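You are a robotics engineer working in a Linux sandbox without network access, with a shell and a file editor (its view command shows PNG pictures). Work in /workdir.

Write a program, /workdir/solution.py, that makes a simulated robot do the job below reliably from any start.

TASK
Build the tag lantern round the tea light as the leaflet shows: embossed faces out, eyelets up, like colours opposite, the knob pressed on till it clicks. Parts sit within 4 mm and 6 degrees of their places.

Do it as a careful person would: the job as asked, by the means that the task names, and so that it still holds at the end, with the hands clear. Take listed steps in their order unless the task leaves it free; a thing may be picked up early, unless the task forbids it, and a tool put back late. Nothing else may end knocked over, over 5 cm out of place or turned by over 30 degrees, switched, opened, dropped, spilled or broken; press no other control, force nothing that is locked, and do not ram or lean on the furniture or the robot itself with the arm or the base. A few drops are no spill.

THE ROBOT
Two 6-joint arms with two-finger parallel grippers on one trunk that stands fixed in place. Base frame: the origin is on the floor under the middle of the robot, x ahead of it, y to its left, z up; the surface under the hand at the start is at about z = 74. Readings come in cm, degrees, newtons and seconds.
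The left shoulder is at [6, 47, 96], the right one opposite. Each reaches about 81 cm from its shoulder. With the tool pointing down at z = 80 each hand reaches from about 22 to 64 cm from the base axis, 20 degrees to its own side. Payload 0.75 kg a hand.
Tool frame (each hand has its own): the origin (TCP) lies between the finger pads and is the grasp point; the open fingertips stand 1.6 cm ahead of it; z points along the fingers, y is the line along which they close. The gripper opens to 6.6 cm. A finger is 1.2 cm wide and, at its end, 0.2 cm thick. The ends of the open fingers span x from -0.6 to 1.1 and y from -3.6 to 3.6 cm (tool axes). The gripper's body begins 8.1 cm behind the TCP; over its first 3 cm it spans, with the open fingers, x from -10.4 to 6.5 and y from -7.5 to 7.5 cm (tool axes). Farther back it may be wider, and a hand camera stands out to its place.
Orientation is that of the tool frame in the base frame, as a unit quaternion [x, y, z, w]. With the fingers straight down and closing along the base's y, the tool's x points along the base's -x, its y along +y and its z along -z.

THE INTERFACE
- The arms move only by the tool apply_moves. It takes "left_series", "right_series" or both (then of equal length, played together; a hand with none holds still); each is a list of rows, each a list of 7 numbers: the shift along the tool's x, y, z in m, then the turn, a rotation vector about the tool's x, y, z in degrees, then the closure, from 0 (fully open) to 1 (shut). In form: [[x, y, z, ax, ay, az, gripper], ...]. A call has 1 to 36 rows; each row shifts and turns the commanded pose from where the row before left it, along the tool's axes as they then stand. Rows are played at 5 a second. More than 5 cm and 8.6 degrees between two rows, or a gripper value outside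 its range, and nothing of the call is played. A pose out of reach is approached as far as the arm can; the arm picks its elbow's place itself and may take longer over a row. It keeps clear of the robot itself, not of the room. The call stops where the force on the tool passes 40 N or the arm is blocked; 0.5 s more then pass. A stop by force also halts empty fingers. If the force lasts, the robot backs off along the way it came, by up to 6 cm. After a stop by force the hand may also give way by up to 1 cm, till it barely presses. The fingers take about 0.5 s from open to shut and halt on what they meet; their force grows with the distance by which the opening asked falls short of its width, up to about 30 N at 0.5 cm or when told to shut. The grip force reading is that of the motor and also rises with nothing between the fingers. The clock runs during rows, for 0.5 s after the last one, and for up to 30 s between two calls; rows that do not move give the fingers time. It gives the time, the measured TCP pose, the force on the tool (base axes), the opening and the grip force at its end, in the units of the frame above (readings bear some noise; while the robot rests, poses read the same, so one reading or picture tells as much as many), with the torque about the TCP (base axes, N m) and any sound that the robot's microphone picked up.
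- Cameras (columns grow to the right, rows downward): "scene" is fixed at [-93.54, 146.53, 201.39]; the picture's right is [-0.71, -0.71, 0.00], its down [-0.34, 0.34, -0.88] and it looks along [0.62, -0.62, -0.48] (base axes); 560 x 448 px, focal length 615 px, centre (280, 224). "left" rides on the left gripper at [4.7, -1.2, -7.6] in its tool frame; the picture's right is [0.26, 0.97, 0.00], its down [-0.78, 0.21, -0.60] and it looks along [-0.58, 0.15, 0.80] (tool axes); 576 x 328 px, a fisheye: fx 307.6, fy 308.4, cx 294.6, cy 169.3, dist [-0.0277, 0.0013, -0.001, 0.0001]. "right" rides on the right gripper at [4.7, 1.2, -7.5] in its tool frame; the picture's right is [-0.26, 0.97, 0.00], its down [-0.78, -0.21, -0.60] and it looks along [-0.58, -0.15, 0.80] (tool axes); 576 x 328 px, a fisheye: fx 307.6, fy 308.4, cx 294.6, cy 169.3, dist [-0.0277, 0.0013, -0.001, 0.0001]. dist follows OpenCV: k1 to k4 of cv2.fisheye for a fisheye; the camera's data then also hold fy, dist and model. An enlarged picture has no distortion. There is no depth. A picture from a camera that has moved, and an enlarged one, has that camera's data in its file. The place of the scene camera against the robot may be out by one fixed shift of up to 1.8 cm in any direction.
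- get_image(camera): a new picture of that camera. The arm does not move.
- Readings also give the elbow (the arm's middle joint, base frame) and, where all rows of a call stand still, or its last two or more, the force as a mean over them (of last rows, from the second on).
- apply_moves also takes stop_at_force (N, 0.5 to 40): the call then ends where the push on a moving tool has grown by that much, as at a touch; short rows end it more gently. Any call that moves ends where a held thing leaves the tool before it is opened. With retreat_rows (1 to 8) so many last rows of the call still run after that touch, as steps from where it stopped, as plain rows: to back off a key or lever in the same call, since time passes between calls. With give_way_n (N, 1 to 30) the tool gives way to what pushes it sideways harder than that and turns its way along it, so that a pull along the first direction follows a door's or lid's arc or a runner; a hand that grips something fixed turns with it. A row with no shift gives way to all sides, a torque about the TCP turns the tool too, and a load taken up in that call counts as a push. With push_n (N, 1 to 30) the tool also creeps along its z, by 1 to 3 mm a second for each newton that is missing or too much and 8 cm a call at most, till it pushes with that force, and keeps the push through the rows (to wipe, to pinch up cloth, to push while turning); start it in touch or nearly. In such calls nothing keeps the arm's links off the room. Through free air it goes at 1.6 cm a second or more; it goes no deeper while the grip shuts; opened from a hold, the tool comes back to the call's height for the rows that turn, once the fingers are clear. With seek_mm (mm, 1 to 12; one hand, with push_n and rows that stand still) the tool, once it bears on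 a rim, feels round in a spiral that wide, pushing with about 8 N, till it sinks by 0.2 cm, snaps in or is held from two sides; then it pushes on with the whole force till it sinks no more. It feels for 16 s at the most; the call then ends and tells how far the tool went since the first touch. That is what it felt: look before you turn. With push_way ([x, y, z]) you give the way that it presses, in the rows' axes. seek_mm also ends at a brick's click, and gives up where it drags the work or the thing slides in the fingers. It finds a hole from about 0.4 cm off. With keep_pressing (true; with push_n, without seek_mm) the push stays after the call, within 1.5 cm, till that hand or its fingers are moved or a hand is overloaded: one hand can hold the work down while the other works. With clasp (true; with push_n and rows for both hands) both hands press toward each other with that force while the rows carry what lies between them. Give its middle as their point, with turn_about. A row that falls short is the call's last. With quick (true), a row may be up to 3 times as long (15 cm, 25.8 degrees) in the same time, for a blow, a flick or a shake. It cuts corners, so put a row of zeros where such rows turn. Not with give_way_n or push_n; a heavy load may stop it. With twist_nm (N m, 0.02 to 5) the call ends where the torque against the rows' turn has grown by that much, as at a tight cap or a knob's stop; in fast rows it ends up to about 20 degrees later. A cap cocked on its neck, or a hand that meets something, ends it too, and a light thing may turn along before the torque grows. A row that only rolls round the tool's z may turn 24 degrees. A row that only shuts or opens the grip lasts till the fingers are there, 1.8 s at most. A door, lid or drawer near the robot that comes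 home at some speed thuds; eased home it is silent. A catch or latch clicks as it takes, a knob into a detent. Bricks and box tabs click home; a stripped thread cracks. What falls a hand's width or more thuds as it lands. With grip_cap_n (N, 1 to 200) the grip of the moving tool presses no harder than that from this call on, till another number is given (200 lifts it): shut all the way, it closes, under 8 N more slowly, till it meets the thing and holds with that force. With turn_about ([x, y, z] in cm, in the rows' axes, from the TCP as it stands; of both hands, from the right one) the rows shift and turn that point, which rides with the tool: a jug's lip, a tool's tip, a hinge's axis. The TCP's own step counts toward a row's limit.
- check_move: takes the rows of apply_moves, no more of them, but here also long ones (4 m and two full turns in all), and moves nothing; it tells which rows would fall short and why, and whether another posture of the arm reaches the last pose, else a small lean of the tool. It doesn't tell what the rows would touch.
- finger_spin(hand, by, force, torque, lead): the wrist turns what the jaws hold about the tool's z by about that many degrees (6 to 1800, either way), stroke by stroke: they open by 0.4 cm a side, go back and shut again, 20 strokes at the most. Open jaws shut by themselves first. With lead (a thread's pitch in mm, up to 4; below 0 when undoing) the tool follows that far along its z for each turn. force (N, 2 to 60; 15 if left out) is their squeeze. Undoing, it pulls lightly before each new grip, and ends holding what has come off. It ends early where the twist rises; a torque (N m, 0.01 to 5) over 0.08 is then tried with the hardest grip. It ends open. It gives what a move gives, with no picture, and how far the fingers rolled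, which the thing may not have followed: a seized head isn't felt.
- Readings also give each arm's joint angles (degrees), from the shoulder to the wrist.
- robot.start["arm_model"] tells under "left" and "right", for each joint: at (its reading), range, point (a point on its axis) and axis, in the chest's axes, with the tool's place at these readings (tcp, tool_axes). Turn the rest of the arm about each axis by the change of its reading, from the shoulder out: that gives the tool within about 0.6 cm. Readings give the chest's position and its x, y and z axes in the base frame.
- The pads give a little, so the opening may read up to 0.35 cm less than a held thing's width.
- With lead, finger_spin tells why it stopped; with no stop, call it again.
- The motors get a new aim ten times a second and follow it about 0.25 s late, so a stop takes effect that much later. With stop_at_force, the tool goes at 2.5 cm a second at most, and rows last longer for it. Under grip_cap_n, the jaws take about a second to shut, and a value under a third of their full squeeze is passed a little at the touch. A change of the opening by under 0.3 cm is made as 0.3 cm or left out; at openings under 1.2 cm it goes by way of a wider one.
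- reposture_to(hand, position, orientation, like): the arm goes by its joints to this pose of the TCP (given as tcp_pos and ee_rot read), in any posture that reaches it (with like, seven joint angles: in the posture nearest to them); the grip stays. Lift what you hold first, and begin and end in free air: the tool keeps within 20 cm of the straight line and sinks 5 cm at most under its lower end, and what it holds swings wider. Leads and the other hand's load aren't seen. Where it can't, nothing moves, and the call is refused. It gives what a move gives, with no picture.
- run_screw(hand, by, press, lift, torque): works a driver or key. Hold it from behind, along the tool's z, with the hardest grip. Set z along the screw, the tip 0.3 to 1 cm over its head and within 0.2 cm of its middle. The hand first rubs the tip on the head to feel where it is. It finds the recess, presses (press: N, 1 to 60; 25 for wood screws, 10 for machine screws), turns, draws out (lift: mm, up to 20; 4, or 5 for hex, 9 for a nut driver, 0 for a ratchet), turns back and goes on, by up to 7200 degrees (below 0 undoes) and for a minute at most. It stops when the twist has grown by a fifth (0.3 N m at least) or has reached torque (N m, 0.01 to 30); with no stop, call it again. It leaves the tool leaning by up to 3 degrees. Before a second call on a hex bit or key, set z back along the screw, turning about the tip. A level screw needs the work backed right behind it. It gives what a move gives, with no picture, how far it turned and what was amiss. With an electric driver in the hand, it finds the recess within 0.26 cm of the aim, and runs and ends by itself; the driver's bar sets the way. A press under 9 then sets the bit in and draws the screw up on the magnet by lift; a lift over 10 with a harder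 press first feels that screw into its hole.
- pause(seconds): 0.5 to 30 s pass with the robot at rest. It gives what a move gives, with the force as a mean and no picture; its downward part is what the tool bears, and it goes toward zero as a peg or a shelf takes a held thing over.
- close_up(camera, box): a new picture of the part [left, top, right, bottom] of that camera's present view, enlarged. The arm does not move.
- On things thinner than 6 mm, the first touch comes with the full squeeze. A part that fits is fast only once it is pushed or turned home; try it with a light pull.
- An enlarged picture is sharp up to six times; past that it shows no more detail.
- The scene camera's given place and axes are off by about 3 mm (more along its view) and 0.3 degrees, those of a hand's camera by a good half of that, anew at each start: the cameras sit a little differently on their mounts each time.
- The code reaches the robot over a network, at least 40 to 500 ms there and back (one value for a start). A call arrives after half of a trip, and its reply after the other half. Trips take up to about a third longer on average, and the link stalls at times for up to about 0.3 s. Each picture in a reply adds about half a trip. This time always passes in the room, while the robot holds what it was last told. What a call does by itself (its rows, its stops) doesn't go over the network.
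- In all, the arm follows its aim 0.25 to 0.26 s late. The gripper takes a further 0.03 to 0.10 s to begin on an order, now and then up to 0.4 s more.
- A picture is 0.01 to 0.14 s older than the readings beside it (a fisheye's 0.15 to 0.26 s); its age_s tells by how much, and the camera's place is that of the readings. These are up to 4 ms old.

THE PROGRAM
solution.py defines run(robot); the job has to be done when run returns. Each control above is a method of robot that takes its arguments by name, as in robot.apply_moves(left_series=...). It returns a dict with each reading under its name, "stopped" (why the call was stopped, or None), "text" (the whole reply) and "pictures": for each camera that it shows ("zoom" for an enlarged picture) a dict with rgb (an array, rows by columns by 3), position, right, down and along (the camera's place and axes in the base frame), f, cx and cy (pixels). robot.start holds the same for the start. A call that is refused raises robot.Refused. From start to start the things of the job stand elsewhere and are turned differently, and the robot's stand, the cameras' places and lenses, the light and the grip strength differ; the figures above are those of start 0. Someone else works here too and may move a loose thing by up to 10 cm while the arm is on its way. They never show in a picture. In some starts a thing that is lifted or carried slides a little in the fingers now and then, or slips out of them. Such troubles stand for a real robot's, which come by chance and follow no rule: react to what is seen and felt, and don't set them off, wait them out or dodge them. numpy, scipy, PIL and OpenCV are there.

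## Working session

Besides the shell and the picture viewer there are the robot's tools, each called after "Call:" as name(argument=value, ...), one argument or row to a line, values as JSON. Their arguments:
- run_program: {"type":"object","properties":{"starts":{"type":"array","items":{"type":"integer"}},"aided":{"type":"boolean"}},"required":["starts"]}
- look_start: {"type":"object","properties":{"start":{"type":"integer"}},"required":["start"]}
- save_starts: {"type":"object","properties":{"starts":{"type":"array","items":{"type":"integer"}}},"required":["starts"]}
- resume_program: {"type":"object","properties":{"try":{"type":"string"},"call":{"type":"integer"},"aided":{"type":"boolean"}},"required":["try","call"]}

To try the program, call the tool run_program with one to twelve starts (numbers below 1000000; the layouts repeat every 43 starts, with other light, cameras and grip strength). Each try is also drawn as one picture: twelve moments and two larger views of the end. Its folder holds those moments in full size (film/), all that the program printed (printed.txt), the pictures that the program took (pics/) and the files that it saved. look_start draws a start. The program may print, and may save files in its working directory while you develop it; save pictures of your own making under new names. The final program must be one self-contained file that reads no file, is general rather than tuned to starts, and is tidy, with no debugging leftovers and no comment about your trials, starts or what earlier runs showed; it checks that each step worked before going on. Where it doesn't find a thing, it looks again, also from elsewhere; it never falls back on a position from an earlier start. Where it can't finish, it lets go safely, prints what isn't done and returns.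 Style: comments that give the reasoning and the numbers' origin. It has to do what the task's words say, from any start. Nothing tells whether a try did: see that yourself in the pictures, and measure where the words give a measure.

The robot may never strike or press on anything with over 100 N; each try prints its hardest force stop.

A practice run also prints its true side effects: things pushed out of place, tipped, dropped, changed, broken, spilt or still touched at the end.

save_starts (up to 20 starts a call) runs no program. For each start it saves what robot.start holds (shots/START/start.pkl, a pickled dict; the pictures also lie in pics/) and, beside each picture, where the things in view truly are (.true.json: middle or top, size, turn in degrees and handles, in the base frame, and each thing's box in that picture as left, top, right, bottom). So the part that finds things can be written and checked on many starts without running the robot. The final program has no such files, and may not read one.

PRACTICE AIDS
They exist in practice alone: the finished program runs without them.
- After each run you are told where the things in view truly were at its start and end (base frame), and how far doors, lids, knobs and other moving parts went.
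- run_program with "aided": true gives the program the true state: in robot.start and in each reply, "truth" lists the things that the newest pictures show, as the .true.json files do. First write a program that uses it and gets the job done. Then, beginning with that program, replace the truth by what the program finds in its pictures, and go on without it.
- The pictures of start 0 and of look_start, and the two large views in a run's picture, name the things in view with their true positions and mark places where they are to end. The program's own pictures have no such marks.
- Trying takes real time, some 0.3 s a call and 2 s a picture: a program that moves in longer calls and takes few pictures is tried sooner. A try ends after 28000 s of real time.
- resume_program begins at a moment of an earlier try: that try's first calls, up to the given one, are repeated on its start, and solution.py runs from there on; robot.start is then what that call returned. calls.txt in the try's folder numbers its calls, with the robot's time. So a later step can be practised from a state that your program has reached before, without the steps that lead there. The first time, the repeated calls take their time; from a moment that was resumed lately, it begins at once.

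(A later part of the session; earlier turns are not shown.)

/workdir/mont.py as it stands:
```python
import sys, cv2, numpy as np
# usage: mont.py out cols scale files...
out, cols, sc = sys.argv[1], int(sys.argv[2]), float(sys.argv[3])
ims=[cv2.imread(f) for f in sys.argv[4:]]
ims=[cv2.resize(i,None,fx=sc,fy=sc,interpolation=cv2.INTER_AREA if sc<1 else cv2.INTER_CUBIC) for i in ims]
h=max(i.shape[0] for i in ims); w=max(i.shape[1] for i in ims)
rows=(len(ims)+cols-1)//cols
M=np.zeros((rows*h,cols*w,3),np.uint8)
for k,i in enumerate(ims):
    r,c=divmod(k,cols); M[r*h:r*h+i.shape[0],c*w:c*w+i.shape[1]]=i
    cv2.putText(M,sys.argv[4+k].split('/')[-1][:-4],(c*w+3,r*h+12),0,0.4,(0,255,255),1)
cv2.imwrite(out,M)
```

```bash
cd /workdir && sed -n '/checkpoint 06/,$p' runs/026_start10/log.txt | cut -c1-230 | grep -v -E 'settled|side 0.[89]' 
```

```text
 280  228s == checkpoint 06
 281  230s plan right tag pick lean 0 toward 63 x [-0.01 -1.   -0.  ] seat lean 0 toward -68 x [ 0.16 -0.99  0.  ] [32.12 -6.19 76.2 ] q [ 16.  35.  78.  -2.  63. -72.] [ 58.  32.  81.  -2.  64. -40.]
 288  237s   at grip [  0.67 261.  ] tag at [ 53.74 -33.99  80.21] yaw 179 tilt 0.1 | err [-1.26  0.01  0.01] yaw -1 true tilt 90
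 289  237s took [  0.05 261.  ] open 0.06 F [-1.6, -0.6, 2.9] tag at [ 53.8  -34.01  80.22] yaw 179 tilt 0.2 | err [-1.1  -0.01  0.02] yaw -1 true tilt 91
 290  238s   touchy line miss [-0.08 -0.05 -1.13  0.04  1.23  0.08] F [-0.5, 0.0, -4.3] 
 298  253s   measure rel [-0.35  0.44  1.94] [ 0.4  0.5 -0.2] grooves [[0.36, 2.69], [0.38, -3.6]] sup [0.92, 0.29, 0.83, 0.93, 0.92, 0.92, 0.88] pads [ 0.05  0.17 -0.19] [ 0.1 -0.3 -0. ] tops [[0.02, 0.0], [0.01, 0.02]]
 300  255s   touchy line miss [ 0.08 -0.05  0.07 -0.01 -0.19 -0.28] F [0.0, -0.3, 0.9] 
 304  260s   measure rel [-0.11  0.05  0.39] [-0.   0.2 -0.4] grooves [[0.09, 3.09], [0.13, -3.19]] sup [0.91, 0.35, 0.85, 0.92, 0.94, 0.89, 0.88] pads [ 0.05  0.17 -0.19] [ 0.1 -0.2 -0. ] tops [[0.02, 0.01], [0.01, 0.03]]
 318  269s   lined up [[0.1, 0.7], [0.0, 0.7]] rel [-0.02  0.04  0.22] [-0.1  0.1  0.1]
 319  270s   dipped rel [-0.04  0.19 -0.47] [ 0.6 -0.2  0. ] F [1.0, 1.4, 2.4]
 320  271s   touchy line miss [ 0.09 -0.03  0.17 -0.05 -0.13  0.01] F [3.6, 4.9, 1.7] 
 324  276s   measure rel [-0.08  0.02 -1.82] [-0.   0.1 -0. ] grooves [[0.07, 3.11], [0.08, -3.16]] sup [0.92, 0.38, 0.88, 0.91, 0.94, 0.87, 0.82] pads [ 0.05  0.18 -0.23] [ 0.1 -0.4 -0.1] tops [[0.02, -0.02], [0.0, 0.03]]
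 325  281s   touchy line miss [ 0.23  0.    0.36  0.11 -0.28 -0.41] F [0.1, 0.5, 2.8] 
 331  288s confirm True [-0.05 -0.11 -0.  ] [0.1 0.  0.1] [  0.96 156.  ] tag at [32.13 -6.02 81.6 ] yaw -171 tilt 0.2 | err [-0.87 -0.02 -0.  ] yaw 0 true tilt 90
 331  289s == checkpoint 07
 332  292s plan right tag pick lean 0 toward 62 x [0.01 1.   0.  ] seat lean 0 toward -58 x [ 0.16 -0.99  0.  ] [38.32 -5.17 76.2 ] q [ 31.  33.  83.  -2.  62. 123.] [ 53.  41.  65.  -2.  71. -45.]
 339  298s   at grip [  0.95 168.  ] tag at [ 47.87 -23.28  80.21] yaw 179 tilt 0.1 | err [-0.93 -0.18  0.01] yaw -1 true tilt 90
 340  299s took [  0.33 168.  ] open 0.06 F [0.0, -0.2, 4.3] tag at [ 47.8  -23.34  80.21] yaw 179 tilt 0.1 | err [-1.1  -0.24  0.01] yaw -1 true tilt 90
 341  299s   touchy line miss [-0.24 -0.05 -0.51 -0.22  0.86  0.08] F [-0.4, 0.0, -3.6] 
 352  315s   measure rel [-0.19 -0.41  1.98] [-0.1  0.2 -0.1] grooves [[0.2, -2.73], [0.19, 3.57]] sup [0.84, 0.32, 0.88, 0.3, 0.86, 0.94, 0.89, 0.93] pads [ 0.04  0.14 -0.08] [-0.1  0.   0. ] tops [[-0.04, -0.0], [-0.04, 0.02]]
 354  316s   touchy line miss [ 0.14  0.03 -0.1   0.03 -0.15  0.08] F [8.5, 10.9, 1.4] 
 358  319s   measure rel [0.18 0.02 0.21] [ 0.  -0.2 -0.1] grooves [[-0.18, -3.16], [-0.19, 3.13]] sup [0.74, 0.62, 0.88, 0.3, 0.94, 0.94, 0.87, 0.93] pads [ 0.08  0.16 -0.17] [-0.  -0.1  0.1] tops [[-0.02, 0.03], [-0.03, 0.06]]
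 388  331s   lined up [[0.1, -0.7], [0.0, -0.7]] rel [ 0.08 -0.    0.65] [ 0.3 -0.6  0.1]
 389  332s   dipped rel [-0.17 -0.24 -0.83] [-0.9  0.8  0.1] F [-6.6, -9.0, -2.5]
 390  333s   touchy line miss [ 0.08  0.19 -0.   -0.03  0.03  0.1 ] F [7.6, 8.6, 1.3] 
 392  335s   side 0.68 foot at [34.99 -5.57 75.1 ] yaw 98 tilt 0.0 | err [-1.11 -0.07  0.  ] yaw -1 true tilt 0
 394  337s   measure rel [ 0.05  0.12 -2.02] [ 0.1  0.1 -0. ] grooves [[-0.05, -3.36], [-0.06, 3.11]] sup [0.66, 0.75, 0.85, 0.48, 0.92, 0.95, 0.62, 0.92] pads [ 0.11  0.18 -0.26] [ 0.  -0.2 -0. ] tops [[0.0, 0.0], [0.19, 0.06]]
 395  341s   touchy line miss [ 0.14  0.    0.49  0.15 -0.42 -0.26] F [0.2, 0.2, 3.0] 
 399  344s   side 0.73 foot at [35.21 -5.82 75.1 ] yaw 98 tilt 0.0 | err [-0.99 -0.32  0.  ] yaw -1 true tilt 0
 401  345s confirm False [ 0.19 -0.14 -0.26] [-0.6 -1.4  0.2] [ 0.96 70.  ] tag at [38.4  -5.44 81.34] yaw 8 tilt 1.5 | err [-0.9  -0.54 -0.26] yaw -1 true tilt 89
 403  349s plan right tag pick lean 1 toward -15 x [ 0.15 -0.99  0.01] seat lean 0 toward -107 x [ 0.14 -0.99  0.  ] [38.33 -5.37 76.2 ] q [ 54.  40.  67.  -4.  69. -43.] [ 53.  40.  66.  -2.  70. -44.]
 409  353s   at grip [ 0.91 37.  ] tag at [38.36 -5.17 81.33] yaw 8 tilt 2.3 | err [-0.94 -0.27 -0.27] yaw -1 true tilt 89
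 412  355s took [ 0. 36.] open 0.06 F [-7.3, -8.6, -0.5] tag at [38.3  -5.19 81.26] yaw 9 tilt 2.4 | err [-0.9  -0.29 -0.34] yaw -0 true tilt 89
 413  357s   touchy line miss [-0.02  0.14 -0.06 -0.06  0.11  0.04] F [-7.6, -10.4, -4.6] 
 423  374s   measure rel [-0.05 -0.14  2.28] [ 2.  -0.1  0.1] grooves [[0.04, -3.14], [0.04, 3.19]] sup [0.68, 0.7, 0.9, 0.54, 0.83, 0.94, 0.89, 0.92] pads [ 0.1   0.15 -0.47] [-0.1 -2.  -0.1] tops [[-0.03, 0.05], [0.0, 0.03]]
 425  376s   touchy line miss [ 0.13  0.01  0.19  0.06 -0.1   0.07] F [8.5, 9.5, 2.7] 
 429  380s   measure rel [ 0.14 -0.03  0.49] [ 0.  -0.   0.1] grooves [[-0.14, -3.13], [-0.14, 3.19]] sup [0.72, 0.75, 0.9, 0.66, 0.85, 0.95, 0.68, 0.93] pads [ 0.13  0.17 -0.53] [-0.1 -2.  -0. ] tops [[-0.01, 0.06], [0.02, 0.05]]
 458  397s   lined up [[-0.3, -0.1], [-0.2, -0.1]] rel [0.02 0.03 0.36] [ 0.3 -0.2 -0. ]
 459  398s   dipped rel [-0.15 -0.1  -0.57] [-0.5  0.7 -0. ] F [-4.6, -5.0, -1.4]
 460  399s   touchy line miss [-0.02 -0.05  0.21 -0.05  0.03 -0.02] F [8.0, 10.5, 0.6] 
 464  402s   measure rel [-0.04 -0.02 -1.79] [-0.1  0.1 -0.3] grooves [[0.05, -3.15], [0.01, 3.19]] sup [0.62, 0.8, 0.85, 0.76, 0.86, 0.95, 0.62, 0.91] pads [ 0.12  0.16 -0.52] [-0.  -2.   0.1] tops [[0.0, 0.02], [0.04, 0.05]]
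 465  406s   touchy line miss [ 0.09 -0.01  0.47 -0.01 -0.14 -0.31] F [-0.6, 2.2, 3.4] 
 469  408s   side 0.78 foot at [35.3  -6.03 75.1 ] yaw 98 tilt 0.0 | err [-0.9  -0.53  0.  ] yaw -1 true tilt 0
 471  410s confirm True [ 0.11 -0.06 -0.27] [ 0.  -0.6 -0.6] [ 0.99 68.  ] tag at [38.48 -5.61 81.33] yaw 8 tilt 0.6 | err [-0.82 -0.71 -0.27] yaw -1 true tilt 90
 471  410s == checkpoint 08
 473  413s plan right tag pick lean 0 toward 60 x [-0.02 -1.   -0.  ] seat lean nan toward 171 x [-0.99 -0.15  0.  ] [34.84 -2.91 76.2 ] q [ 27.  43.  64.  -2.  70. -61.] [58. 40. 66. -2. 70. 50.]
 479  416s   at grip [  0.77 274.  ] tag at [ 53.59 -23.11  80.21] yaw 179 tilt 0.2 | err [-1.11 -0.01  0.01] yaw -1 true tilt 90
 481  417s took [  0.21 276.  ] open 0.06 F [-8.5, -4.7, -0.2] tag at [ 53.68 -23.01  80.26] yaw 179 tilt 0.1 | err [-1.02  0.09  0.06] yaw -0 true tilt 90
 482  418s   touchy line miss [-0.12  0.01 -0.53 -0.19  0.44 -0.  ] F [-0.9, -0.6, -4.0] 
 488  428s   side 0.77 foot at [35.22 -5.74 75.1 ] yaw 98 tilt 0.0 | err [-0.98 -0.24  0.  ] yaw -1 true tilt 0
 490  431s   measure rel [-0.52  0.19  1.78] [ 0.3 -0.5 -0.1] grooves [[0.51, -3.33], [0.5, 2.93]] sup [0.69, 0.62, 0.73, 0.78, 0.82, 0.9, 0.31, 0.27, 0.85] pads [ 0.14  0.16 -0.07] [-0.1 -0.3  0.1] tops [[-0.03, -0.01], [-0.03, -
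 492  433s   touchy line miss [ 0.12 -0.02 -0.1  -0.24 -0.1  -0.08] F [7.6, 12.1, 3.2] 
 496  438s   measure rel [-0.08 -0.1   0.21] [ 0.2  0.1 -0.1] grooves [[0.09, -3.03], [0.08, 3.23]] sup [0.65, 0.7, 0.81, 0.77, 0.87, 0.88, 0.29, 0.06, 0.84] pads [ 0.14  0.16 -0.09] [-0.1 -0.3 -0. ] tops [[-0.05, -0.03], [-0.05, 
 513  448s   lined up [[0.0, -0.4], [-0.0, -0.4]] rel [ 0.04 -0.07  0.33] [-0.3 -0.2  0. ]
 514  449s   dipped rel [-0.09 -0.06 -0.63] [0.4 0.7 0. ] F [-3.6, -7.8, -0.9]
 515  450s   touchy line miss [ 0.01  0.02 -0.13 -0.25  0.07  0.1 ] F [7.6, 11.3, 1.4] 
 519  455s   measure rel [ 0.05 -0.02 -2.08] [-0.1  0.1  0.2] grooves [[-0.06, -3.11], [-0.04, 3.16]] sup [0.73, 0.58, 0.85, 0.86, 0.89, 0.87, 0.3, 0.04, 0.84] pads [ 0.15  0.16 -0.1 ] [-0.1 -0.2  0. ] tops [[-0.09, -0.06], [-0.05
 520  460s   touchy line miss [ 0.05  0.    0.35  0.17 -0.07  0.12] F [-0.2, 0.2, 2.0] 
 526  465s confirm True [-0.05  0.03 -0.02] [0.3 0.1 0.1] [  0.98 140.  ] tag at [34.85 -2.48 81.58] yaw 98 tilt 0.3 | err [-0.85 -0.18 -0.02] yaw -2 true tilt 90
 526  465s == checkpoint 09
 527  467s plan right tag pick lean 0 toward 58 x [0.01 1.   0.  ] seat lean nan toward -131 x [-0.99 -0.14  0.  ] [35.76 -8.68 76.2 ] q [ 18.  24.  97.  -2.  55. 110.] [53. 32. 81. -2. 64. 46.]
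 533  471s   at grip [  0.6 168. ] tag at [ 47.52 -34.29  80.21] yaw 179 tilt 0.1 | err [-1.08 -0.29  0.01] yaw -1 true tilt 90
 537  473s took [  0.09 166.  ] open 0.06 F [6.4, 3.3, 0.4] tag at [ 47.45 -34.24  80.13] yaw 179 tilt 0.1 | err [-1.15 -0.24 -0.07] yaw -1 true tilt 90
 538  473s   touchy line miss [-0.25  0.   -0.12  0.1   0.19 -0.  ] F [-0.7, -0.5, -4.2] 
 544  480s   side 0.78 foot at [35.14 -5.49 75.1 ] yaw 99 tilt 0.0 | err [-1.06  0.01  0.  ] yaw -0 true tilt 0
 546  483s   measure rel [ 0.3  -0.15  2.07] [-0.4 -0.2 -0.6] grooves [[-0.35, 3.3], [-0.29, -2.97]] sup [0.7, 0.08, 0.8, 0.83, 0.79, 0.92, 0.21, 0.2, 0.61, 0.93] pads [ 0.07  0.16 -0.58] [-0.1 -0.  -0. ] tops [[-0.08, 0.0], [-0.0
 548  484s   touchy line miss [ 0.11 -0.04  0.11 -0.2  -0.37  0.05] F [0.3, 1.5, 1.9] 
 550  485s   side 0.79 foot at [35.15 -5.47 75.1 ] yaw 99 tilt 0.0 | err [-1.05  0.03  0.  ] yaw -0 true tilt 0
 552  488s   measure rel [0.1  0.18 0.38] [ 0.1 -0.2  0.1] grooves [[-0.11, 2.95], [-0.11, -3.33]] sup [0.59, 0.29, 0.81, 0.87, 0.83, 0.85, 0.23, 0.12, 0.42, 0.93] pads [ 0.09  0.17 -0.56] [-0.  -0.1 -0. ] tops [[-0.1, 0.0], [-0.0
 582  505s   lined up [[0.2, 0.4], [0.2, 0.4]] rel [-0.02  0.09  0.35] [0.4 0.3 0. ]
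 583  506s   dipped rel [ 0.23  0.07 -0.73] [-0.3 -0.8 -0. ] F [-3.6, -2.7, -0.2]
 584  507s   touchy line miss [ 0.05  0.11  0.21 -0.02  0.1   0.02] F [4.5, 7.9, 0.9] 
 586  509s   side 0.75 foot at [35.25 -5.37 75.1 ] yaw 99 tilt 0.0 | err [-0.95  0.13  0.  ] yaw -0 true tilt 0
 588  512s   measure rel [-0.09  0.01 -1.85] [-0.2 -0.   0.2] grooves [[0.09, 3.15], [0.07, -3.2]] sup [0.66, 0.1, 0.81, 0.86, 0.84, 0.89, 0.26, 0.09, 0.49, 0.92] pads [ 0.09  0.17 -0.53] [-0.1  0.  -0. ] tops [[-0.08, -0.09], [-0
 589  517s   touchy line miss [ 0.1  -0.08  0.25 -0.15 -0.23  0.1 ] F [0.2, 1.3, 3.2] 
 593  520s   side 0.73 foot at [35.3  -5.38 75.1 ] yaw 100 tilt 0.0 | err [-1.    0.12  0.  ] yaw -0 true tilt 0
 595  522s confirm True [ 0.09 -0.03 -0.05] [ 0.1 -0.3 -0.6] [ 0.98 70.  ] tag at [35.79 -8.56 81.55] yaw -81 tilt 0.4 | err [-1.11  0.04 -0.05] yaw -1 true tilt 90
 595  522s == checkpoint 10
 596  524s plan left frame pick lean 6 toward 159 x [ 0.4  -0.91 -0.07] seat lean 15 toward -80 x [-0.16  0.95 -0.26] [35.3  -5.38 87.2 ] q [ 17.  25. 116.   2.  44. 132.] [ 54.  49.  46.   8.  71. -26.]
 602  529s   at grip [  0.91 423.  ] frame at [41.56 37.44 75.57] yaw 22 tilt 11.7 | err [-0.44 -0.36 -0.03] yaw -1 true tilt 11
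 604  530s took [  0.07 422.  ] open 2.18 F [0.5, 0.7, 2.1] frame at [41.44 37.33 75.47] yaw 22 tilt 12.1 | err [-0.36 -0.37 -0.23] yaw -1 true tilt 12
 605  531s   touchy line miss [-0.56  0.03 -0.6  -0.13  1.25  0.12] F [0.0, 0.6, -4.5] 
 612  545s   side 0.73 foot at [35.21 -5.57 75.1 ] yaw 100 tilt 0.0 | err [-1.09 -0.07  0.  ] yaw -0 true tilt 0
 614  547s   measure rel [-0.15 -0.43  0.53] [-0.9 -1.  -0.2] sup [0.95, 0.0, 0.96, 0.92, 0.92, 0.91, 0.41, 0.0, 0.36, 0.0, 0.82] pads [ 0.    0.15 -0.08] [ 0.5 -0.1 -0.4] tops [[-0.09, -0.28], [-0.03, -0.05], [-0.1, -0.06], [-0.0
 616  549s   touchy line miss [ 0.05  0.19 -0.14  0.44 -0.    0.09] F [0.2, -0.6, -2.4] 
 618  550s   side 0.73 foot at [35.28 -5.53 75.1 ] yaw 100 tilt 0.0 | err [-1.02 -0.03  0.  ] yaw -0 true tilt 0
 620  553s   measure rel [-0.04 -0.23  0.18] [-0.5  0.3  0.5] sup [1.0, 0.0, 1.0, 0.86, 0.86, 0.91, 0.44, 0.48, 0.33, 0.0, 0.81] pads [ 0.    0.15 -0.08] [ 0.6 -0.1 -0.4] tops [[-0.36, -0.29], [-0.04, -0.03], [-0.06, 0.02], [-0.05
 634  560s   lined up [[-0.1, -0.3], [-0.1, -0.3], [-0.2, -0.3], [-0.2, -0.3]] rel [-0.04  0.02  0.43] [ 0.4  0.3 -0.1]
 635  561s   dipped rel [-0.1  -0.24 -0.45] [-0.6  0.3 -0.1] F [-3.7, 4.8, 1.0]
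 636  563s   touchy line miss [ 0.08 -0.02  0.25 -0.1  -0.26  0.04] F [-1.5, 0.8, 1.1] 
 642  567s confirm True [-0.07  0.08  0.11] [-0.1 -0.4  0.1] [  0.86 876.  ] frame at [35.43 -5.58 87.81] yaw -170 tilt 0.4 | err [-0.97 -0.08  0.11] yaw -0 true tilt 0
 642  567s == checkpoint 11
 643  569s plan right roof pick lean 2 toward 84 x [-0.94 -0.34 -0.01] seat lean nan toward -65 x [-0.99 -0.17 -0.  ] [35.35 -5.51 88.2 ] q [ 29.  12. 131.   0.  33.   8.] [56. 33. 68. -2. 76. 47.]
 649  573s   at grip [  0.74 520.  ] roof at [ 32.37 -32.19  77.44] yaw 20 tilt 1.7 | err [-1.03  0.11 -0.06] yaw -1 true tilt 1
 650  573s took [  0.5 520. ] open 2.91 F [1.0, 0.8, 3.7] roof at [ 32.35 -32.18  77.38] yaw 20 tilt 1.9 | err [-0.95 -0.18 -0.12] yaw -1 true tilt 1
 651  574s   touchy line miss [-0.25 -0.07 -0.17 -0.27  0.72  0.06] F [-1.7, -0.7, -4.3] 
 659  588s   side 0.71 foot at [35.31 -5.49 75.1 ] yaw 98 tilt 0.0 | err [-0.99  0.01  0.  ] yaw -2 true tilt 0
 661  591s   measure rel [-0.22 -0.24  0.57] [-1.7 -0.3 -1.3] sup [0.88, 0.0, 0.0, 0.83, 0.0, 0.87, 0.0, 0.0, 0.0, 0.0, 0.79, 0.78] pads [ 0.08  0.16 -0.04] [ 0.7 -0.6  0.1] tops []
 664  593s   side 0.70 foot at [35.27 -5.52 75.1 ] yaw 98 tilt 0.0 | err [-1.03 -0.02  0.  ] yaw -2 true tilt 0
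 666  596s   measure rel [ 0.14 -0.03  0.1 ] [ 3.7 -3.   0.7] sup [0.82, 0.0, 0.0, 0.87, 0.0, 0.88, 0.0, 0.0, 0.0, 0.0, 0.68, 0.74] pads [ 0.08  0.16 -0.04] [ 0.8 -0.6  0.2] tops []
 675  604s   touchy line miss [-0.06 -0.07  0.26 -0.06 -0.04  0.07] F [-5.3, -8.1, -1.8] 
 679  606s   side 0.68 foot at [35.19 -5.6  75.1 ] yaw 98 tilt 0.0 | err [-1.11 -0.1   0.  ] yaw -2 true tilt 0
 681  609s confirm True [-0.05 -0.05  0.  ] [-0.   0.2  0.4] [   0.68 1040.  ] roof at [35.2  -5.7  89.76] yaw 9 tilt 0.5 | err [-1.1  -0.1  -0.24] yaw -1 true tilt 0
 681  609s == checkpoint 12
```

```bash
cd /workdir && sed -n '/checkpoint 10/,$p' runs/026_start1/log.txt | cut -c1-230 | grep -v -E '^ +(File|[~^]|r=f|g\()' ; echo =====; grep -E 'lined|dipped|grooves|confirm' runs/026_start1/log.txt | cut -c1-150; echo ====;  sed -n '/checkpoint 06/,$p' runs/026_start7/log.txt | cut -c1-230 | head; grep -A12 'tea light pick' runs/026_start7/log.txt | head -20 | cut -c1-200; ls runs/026_start7 | grep -E 'take|ex_tea'
```

```text
 586  575s == checkpoint 10
 587  576s plan left frame pick lean 15 toward 45 x [-0.69 -0.68 -0.26] seat lean 15 toward -81 x [-0.15  0.95 -0.26] [37.91 -5.66 87.2 ] q [ 24.  37.  93. -19.  48.  82.] [ 60.  45.  52.   6.  70. -23.]
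 593  580s   at grip [  0.96 502.  ] frame at [49.04 34.16 76.07] yaw 44 tilt 0.2 | err [ 0.64 -0.14 -0.03] yaw -1 true tilt 0
 593  580s   settled [-0.13  0.24  0.47] mm
 594  581s took [  0.06 507.  ] open 2.17 F [-5.8, 2.4, 1.2] frame at [49.17 34.17 76.11] yaw 44 tilt 0.2 | err [0.57 0.07 0.01] yaw -1 true tilt 0
 595  581s   touchy line miss [-0.36  0.21 -1.09  0.65  1.2   0.19] F [-0.5, 0.1, -4.1] 
 597  583s !! travel the left arm was held up on its way (stopped in row 6 (left hand): the held thing left the tool; the commanded pose is now the measured one)
 597  583s Traceback (most recent call last):
    c=Builder(robot); c.build()
    self.set_frame()
    self.fit(self.left, self.frame, self.foot, spun(pose((POST_LENGTH - SOCKET_DEPTH) * UP), 90), self.posts)
    self.insert(arm, joint, seat, near)
    self.travel(arm, station(clear + 1.3))
    try: return f(self,*a,**k)
    return arm.follow(pace(route[::-1] if attempt % 2 else route))
    raise Trouble(f"the {self.side} arm was held up on its way ({reply['stopped']})")
load.Trouble: the left arm was held up on its way (stopped in row 6 (left hand): the held thing left the tool; the commanded pose is now the measured one)

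=====
 107   90s confirm True [-0.05 -0.04  0.09] [ 0.8 -0.1  0.3] [  0.78 200.  ] tea light at [37.63 -6.27 77.59] yaw 30 tilt 0.8 | err [ 0.23 -0.17  0.09
 146  124s confirm True [-0.05 -0.02 -0.06] [ 0.1  0.6 -0.2] [  0.93 666.  ] post at [41.27 -8.54 81.24] yaw 100 tilt 0.6 | err [ 0.27 -0.14 -0.06] ya
 180  156s confirm True [ 0.03  0.02 -0.11] [-0.4  1.5 -0.2] [  0.88 778.  ] post at [34.89 -9.33 81.19] yaw 99 tilt 1.5 | err [ 0.19  0.17 -0.11] yaw
 217  189s confirm True [-0.02 -0.05 -0.04] [0.1 0.1 0.8] [  0.9 882. ] post at [40.2  -2.61 81.26] yaw 101 tilt 0.1 | err [ 0.3  -0.51 -0.04] yaw 1 t
 256  245s confirm True [-0.05  0.08  0.03] [ 0.   0.1 -3.1] [  0.82 710.  ] post at [33.82 -3.65 81.33] yaw 97 tilt 0.1 | err [ 0.32 -0.45  0.03] yaw
 277  282s   measure rel [-0.53  0.92  2.21] [ 0.3  0.6 -0.4] grooves [[0.54, 2.2], [0.59, -4.08]] sup [0.86, 0.41, 0.93, 0.9, 0.97, 0.97, 0.92] pads 
 283  291s   measure rel [-0.06 -0.07  0.5 ] [-0.2  0.1  0. ] grooves [[0.06, 3.22], [0.06, -3.06]] sup [0.9, 0.32, 0.88, 0.91, 0.97, 0.88, 0.92] pads
 313  309s   lined up [[-0.3, -0.4], [-0.2, -0.4]] rel [-0.06 -0.08  0.32] [-0.5  0.3 -0.1]
 314  310s   dipped rel [ 0.11  0.17 -0.8 ] [ 0.6 -0.5 -0.1] F [-4.4, -5.5, -1.2]
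 319  315s   measure rel [-0.06  0.01 -1.9 ] [ 0.1 -0.  -0.2] grooves [[0.05, 3.15], [0.07, -3.15]] sup [0.9, 0.36, 0.89, 0.91, 0.98, 0.9, 0.94] pads 
 326  323s confirm True [0.01 0.04 0.01] [0.5 0.3 0. ] [  0.96 182.  ] tag at [34.21 -6.52 81.61] yaw -171 tilt 0.6 | err [ 0.01 -0.22  0.01] yaw -1 t
 353  354s   measure rel [ 0.03 -0.92  1.33] [-0.8 -0.1 -1.2] grooves [[0.01, -2.2], [-0.12, 4.09]] sup [0.85, 0.27, 0.9, 0.86, 0.85, 0.95, 0.73, 0.97
 359  362s   measure rel [-0.09 -0.15  0.08] [-0.   0.2 -0.2] grooves [[0.11, -3.04], [0.09, 3.34]] sup [0.9, 0.3, 0.88, 0.86, 0.89, 0.96, 0.63, 0.91]
 389  386s   lined up [[-0.6, -0.0], [-0.7, -0.0]] rel [-0.04  0.02  0.24] [ 0.1 -0.1  0.1]
 390  387s   dipped rel [-0.21 -0.26 -0.95] [-0.8  0.7 -0. ] F [-6.7, -7.2, -1.0]
 395  395s   measure rel [-0.03 -0.03 -2.13] [-0.   0.1 -0.3] grooves [[0.05, -3.11], [0.02, 3.17]] sup [0.87, 0.31, 0.89, 0.88, 0.92, 0.96, 0.49, 0.8
 402  404s confirm True [-0.08  0.03 -0.25] [-0.1 -0.2  0.8] [ 0.92 70.  ] tag at [40.38 -5.44 81.35] yaw 10 tilt 0.3 | err [ 0.08 -0.14 -0.25] yaw -0
 422  428s   measure rel [-0.13 -0.04  2.08] [-1.3  0.1 -1.2] grooves [[0.19, -3.03], [0.07, 3.26]] sup [0.91, 0.22, 0.92, 0.88, 0.89, 0.95, 0.35, 0.1
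 428  436s   measure rel [0.01 0.03 0.24] [ 0.4  0.  -0.1] grooves [[-0.01, -3.18], [-0.02, 3.1]] sup [0.73, 0.19, 0.92, 0.95, 0.92, 0.93, 0.26, 0.11,
 458  458s   lined up [[0.3, -0.3], [0.3, -0.3]] rel [ 0.07 -0.06  0.31] [-0.3 -0.4 -0. ]
 459  459s   dipped rel [ 0.03 -0.1  -0.18] [-0.2 -0.   0.1] F [0.3, 0.5, 1.3]
 464  465s   measure rel [ 0.03 -0.03  1.14] [-0.3 -0.   0. ] grooves [[-0.04, -3.11], [-0.03, 3.18]] sup [0.86, 0.17, 0.93, 0.93, 0.91, 0.95, 0.22, 0
 470  473s   measure rel [-0.03 -0.2   0.53] [-0.4  0.1  0. ] grooves [[0.03, -2.93], [0.04, 3.35]] sup [0.86, 0.19, 0.94, 0.95, 0.92, 0.95, 0.24, 0.1
 499  487s   lined up [[-0.3, 0.5], [-0.2, 0.5]] rel [ 0.05 -0.01  0.59] [-0.3 -0.4 -0. ]
 500  488s   dipped rel [-0.06  0.   -0.42] [ 0.3  0.4 -0.1] F [-3.5, -4.9, -0.5]
 505  494s   measure rel [ 0.04 -0.06 -1.77] [ 0.1 -0.2 -0.1] grooves [[-0.05, -3.12], [-0.05, 3.24]] sup [0.89, 0.16, 0.89, 0.94, 0.95, 0.93, 0.21, 0
 512  506s confirm True [ 0.   -0.02 -0.01] [-0.5  0.8  0.7] [  0.99 164.  ] tag at [37.18 -2.57 81.59] yaw 99 tilt 1.0 | err [ 0.28 -0.07 -0.01] yaw 
 537  532s   measure rel [0.15 0.04 1.98] [ 0.3 -0.6 -0.2] grooves [[-0.19, 3.11], [-0.16, -3.21]] sup [0.66, 0.19, 0.83, 0.91, 0.83, 0.95, 0.42, 0.54
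 543  539s   measure rel [0.04 0.07 0.39] [ 0.3 -0.1 -0.1] grooves [[-0.04, 3.08], [-0.03, -3.23]] sup [0.65, 0.2, 0.88, 0.91, 0.85, 0.94, 0.42, 0.35,
 573  557s   lined up [[1.0, -0.3], [1.1, -0.3]] rel [0.04 0.05 0.59] [ 0.5  0.3 -0.1]
 574  558s   dipped rel [ 0.26 -0.06 -0.53] [-0.3 -0.6 -0. ] F [-0.9, -1.3, 0.6]
 579  565s   measure rel [-0.03  0.07 -1.72] [ 0.1  0.3 -0.1] grooves [[0.04, 3.12], [0.04, -3.25]] sup [0.66, 0.23, 0.88, 0.9, 0.87, 0.95, 0.5, 0.1, 
 586  574s confirm True [0.13 0.02 0.12] [ 0.9 -1.8 -0. ] [ 0.97 96.  ] tag at [38.32 -8.75 81.72] yaw -81 tilt 2.0 | err [ 0.42 -0.05  0.12] yaw 1 tr
====
 279  280s == checkpoint 06
 280  283s plan right tag pick lean 0 toward -110 x [ 0.08 -1.    0.  ] seat lean nan toward 170 x [ 0.2  -0.98 -0.  ] [31.58 -4.48 76.2 ] q [ 18.  29.  88.   1.  64. -72.] [ 59.  33.  78.   1.  70. -39.]
 287  291s   touchy line miss [-0.26  0.05 -0.66  0.19  0.88 -0.26] F [-1.7, 0.1, -3.6] 
 287  291s Traceback (most recent call last):
  File "/workdir/src/p70_build.py", line 139, in fit
    self.take(arm, part, grip, width, opening)
    ~~~~~~~~~^^^^^^^^^^^^^^^^^^^^^^^^^^^^^^^^^
  File "/workdir/dev/dev.py", line 31, in w
    r=f(self,*a,**k); g(self,r,*a,**k); return r
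  File "/workdir/src/p60_job.py", line 141, in take
  71   65s plan left tea light pick lean 28 toward 59 x [-0.88 -0.29 -0.37] seat lean 15 toward -89 x [-0.02  0.97 -0.26] [34.79 -3.82 75.7 ] q [ 49.  58.  55. -25.  77.  77.] [ 58.  49.  68.  12.  51
  79   71s   touchy line miss [ 0.14 -0.1  -0.28  0.32 -0.33  0.57] F [0.4, 0.0, -3.9] 
  89   79s   examine tea light [47.5 13. ] share 0.86
  91   81s inspect True [  0.83 139.  ] tea light at [47.72 12.66 76.16] yaw 3 tilt 18.0 | err [ 0.52  0.36 -0.14] yaw 2 true tilt 19
  92   82s plan left tea light pick lean 27 toward 59 x [-0.89 -0.27 -0.36] seat lean 15 toward -89 x [-0.02  0.97 -0.26] [34.79 -3.82 75.7 ] q [ 49.  58.  56. -25.  76.  75.] [ 58.  49.  68.  12.  51
  98   86s   at grip [  0.53 140.  ] tea light at [47.75 12.84 76.21] yaw 3 tilt 18.6 | err [ 0.55  0.54 -0.09] yaw 2 true tilt 19
 104   88s   settled [-0.17  0.19  0.24] mm
 105   88s took [  0.32 140.  ] open 3.65 F [-3.2, 4.0, 3.2] tea light at [47.73 12.86 76.23] yaw 3 tilt 18.7 | err [ 0.53  0.56 -0.07] yaw 2 true tilt 19
 106   89s   touchy line miss [-0.05  0.   -0.14  0.23  0.02  0.13] F [2.1, -3.3, -2.8] 
 112   98s   side 0.99 foot at [34.65 -3.89 75.1 ] yaw 11 tilt 0.0 | err [ 0.35  0.31 -0.  ] yaw 0 true tilt 0
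 114  100s   measure rel [-0.52 -0.08  1.2 ] [-0.9  0.7  0.2] sup [0.97, 0.64] pads [ 0.1   0.03 -0.21] [ 0.6  0.4 -0.2] tops []
 117  102s   side 0.98 foot at [34.68 -3.87 75.1 ] yaw 11 tilt 0.0 | err [0.38 0.33 0.  ] yaw 0 true tilt 0
 119  104s   measure rel [-0.06 -0.02  0.35] [ 9.6  0.5 -0.5] sup [0.97, 0.62] pads [ 0.07  0.04 -0.18] [ 0.8  0.7 -0.2] tops []
 124  106s   settled [ 0.35 -0.05  0.46] mm
 125  108s   touchy line miss [ 0.07 -0.08  0.3   0.08 -0.52 -0.33] F [-6.3, 8.4, 2.0] 
 129  110s   side 0.97 foot at [34.74 -3.88 75.1 ] yaw 11 tilt 0.0 | err [0.44 0.32 0.  ] yaw 0 true tilt 0
 131  112s confirm True [0.03 0.05 0.08] [-0.4  0.4 -1.1] [  0.82 200.  ] tea light at [34.79 -3.94 77.58] yaw -110 tilt 0.6 | err [0.49 0.36 0.08] yaw -0 true tilt 0
v0050_014_ex_tealight.jpg
v0064_018_take.jpg
v0089_020_ex_tealight.jpg
v0098_022_take.jpg
v0138_026_take.jpg
v0173_030_take.jpg
v0213_034_take.jpg
v0246_038_take.jpg
```

```bash
cd /workdir && sed -n '/^552/,/^583/p' runs/026_start10/moves.txt | cut -c1-135; ls runs/026_start7/pics | grep png | tail -3
```

```text
321_zoom.png
325_zoom.png
327_zoom.png
```

```bash
cd /workdir && python mont.py /tmp/a.png 2 0.75 runs/026_start7/v0098_022_take.jpg  $(ls runs/026_start7/pics/*zoom.png | tail -2) && python - <<'E'
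import numpy as np
np.set_printoptions(precision=2,suppress=True,linewidth=150)
for s in (1,7,10):
    A=np.load(f'/workdir/runs/026_start{s}/kd.npy')
    for left in (1,0):
        B=A[A[:,0]==left]; out=[]
        for j in range(6):
            x=B[:,1+j]; y=B[:,7+j]; ok=np.abs(x)<3
            k,b=np.polyfit(x[ok],y[ok],1); out.append((round(-k*57.3),round(float(np.std(y[ok]-k*x[ok]-b)/abs(k)),2),round(float(np.std(x[ok])),2)))
        print(s,left,out)
E
```

```text
1 1 [(12, 1.97, 0.34), (35, 1.62, 0.79), (140, 0.46, 0.52), (1, 8.83, 0.49), (17, 3.49, 0.32), (2, 1.49, 0.46)]
1 0 [(15, 1.11, 0.17), (22, 2.05, 0.54), (35, 2.26, 0.53), (5, 1.65, 0.33), (38, 1.49, 0.37), (5, 0.49, 0.29)]
7 1 [(15, 1.45, 0.24), (35, 1.3, 0.68), (64, 1.25, 0.64), (2, 5.64, 0.73), (2, 24.34, 0.35), (3, 1.02, 0.59)]
7 0 [(22, 0.75, 0.34), (5, 11.92, 0.43), (114, 0.46, 0.6), (5, 2.43, 0.61), (-3, 16.11, 0.33), (5, 0.81, 0.54)]
10 1 [(18, 1.19, 0.36), (23, 2.04, 0.72), (52, 1.5, 0.73), (2, 3.15, 0.86), (-4, 16.12, 0.42), (0, 7.41, 0.64)]
10 0 [(34, 0.44, 0.22), (24, 2.44, 0.56), (105, 0.79, 0.49), (4, 1.89, 0.41), (38, 1.75, 0.31), (3, 0.86, 0.29)]
```

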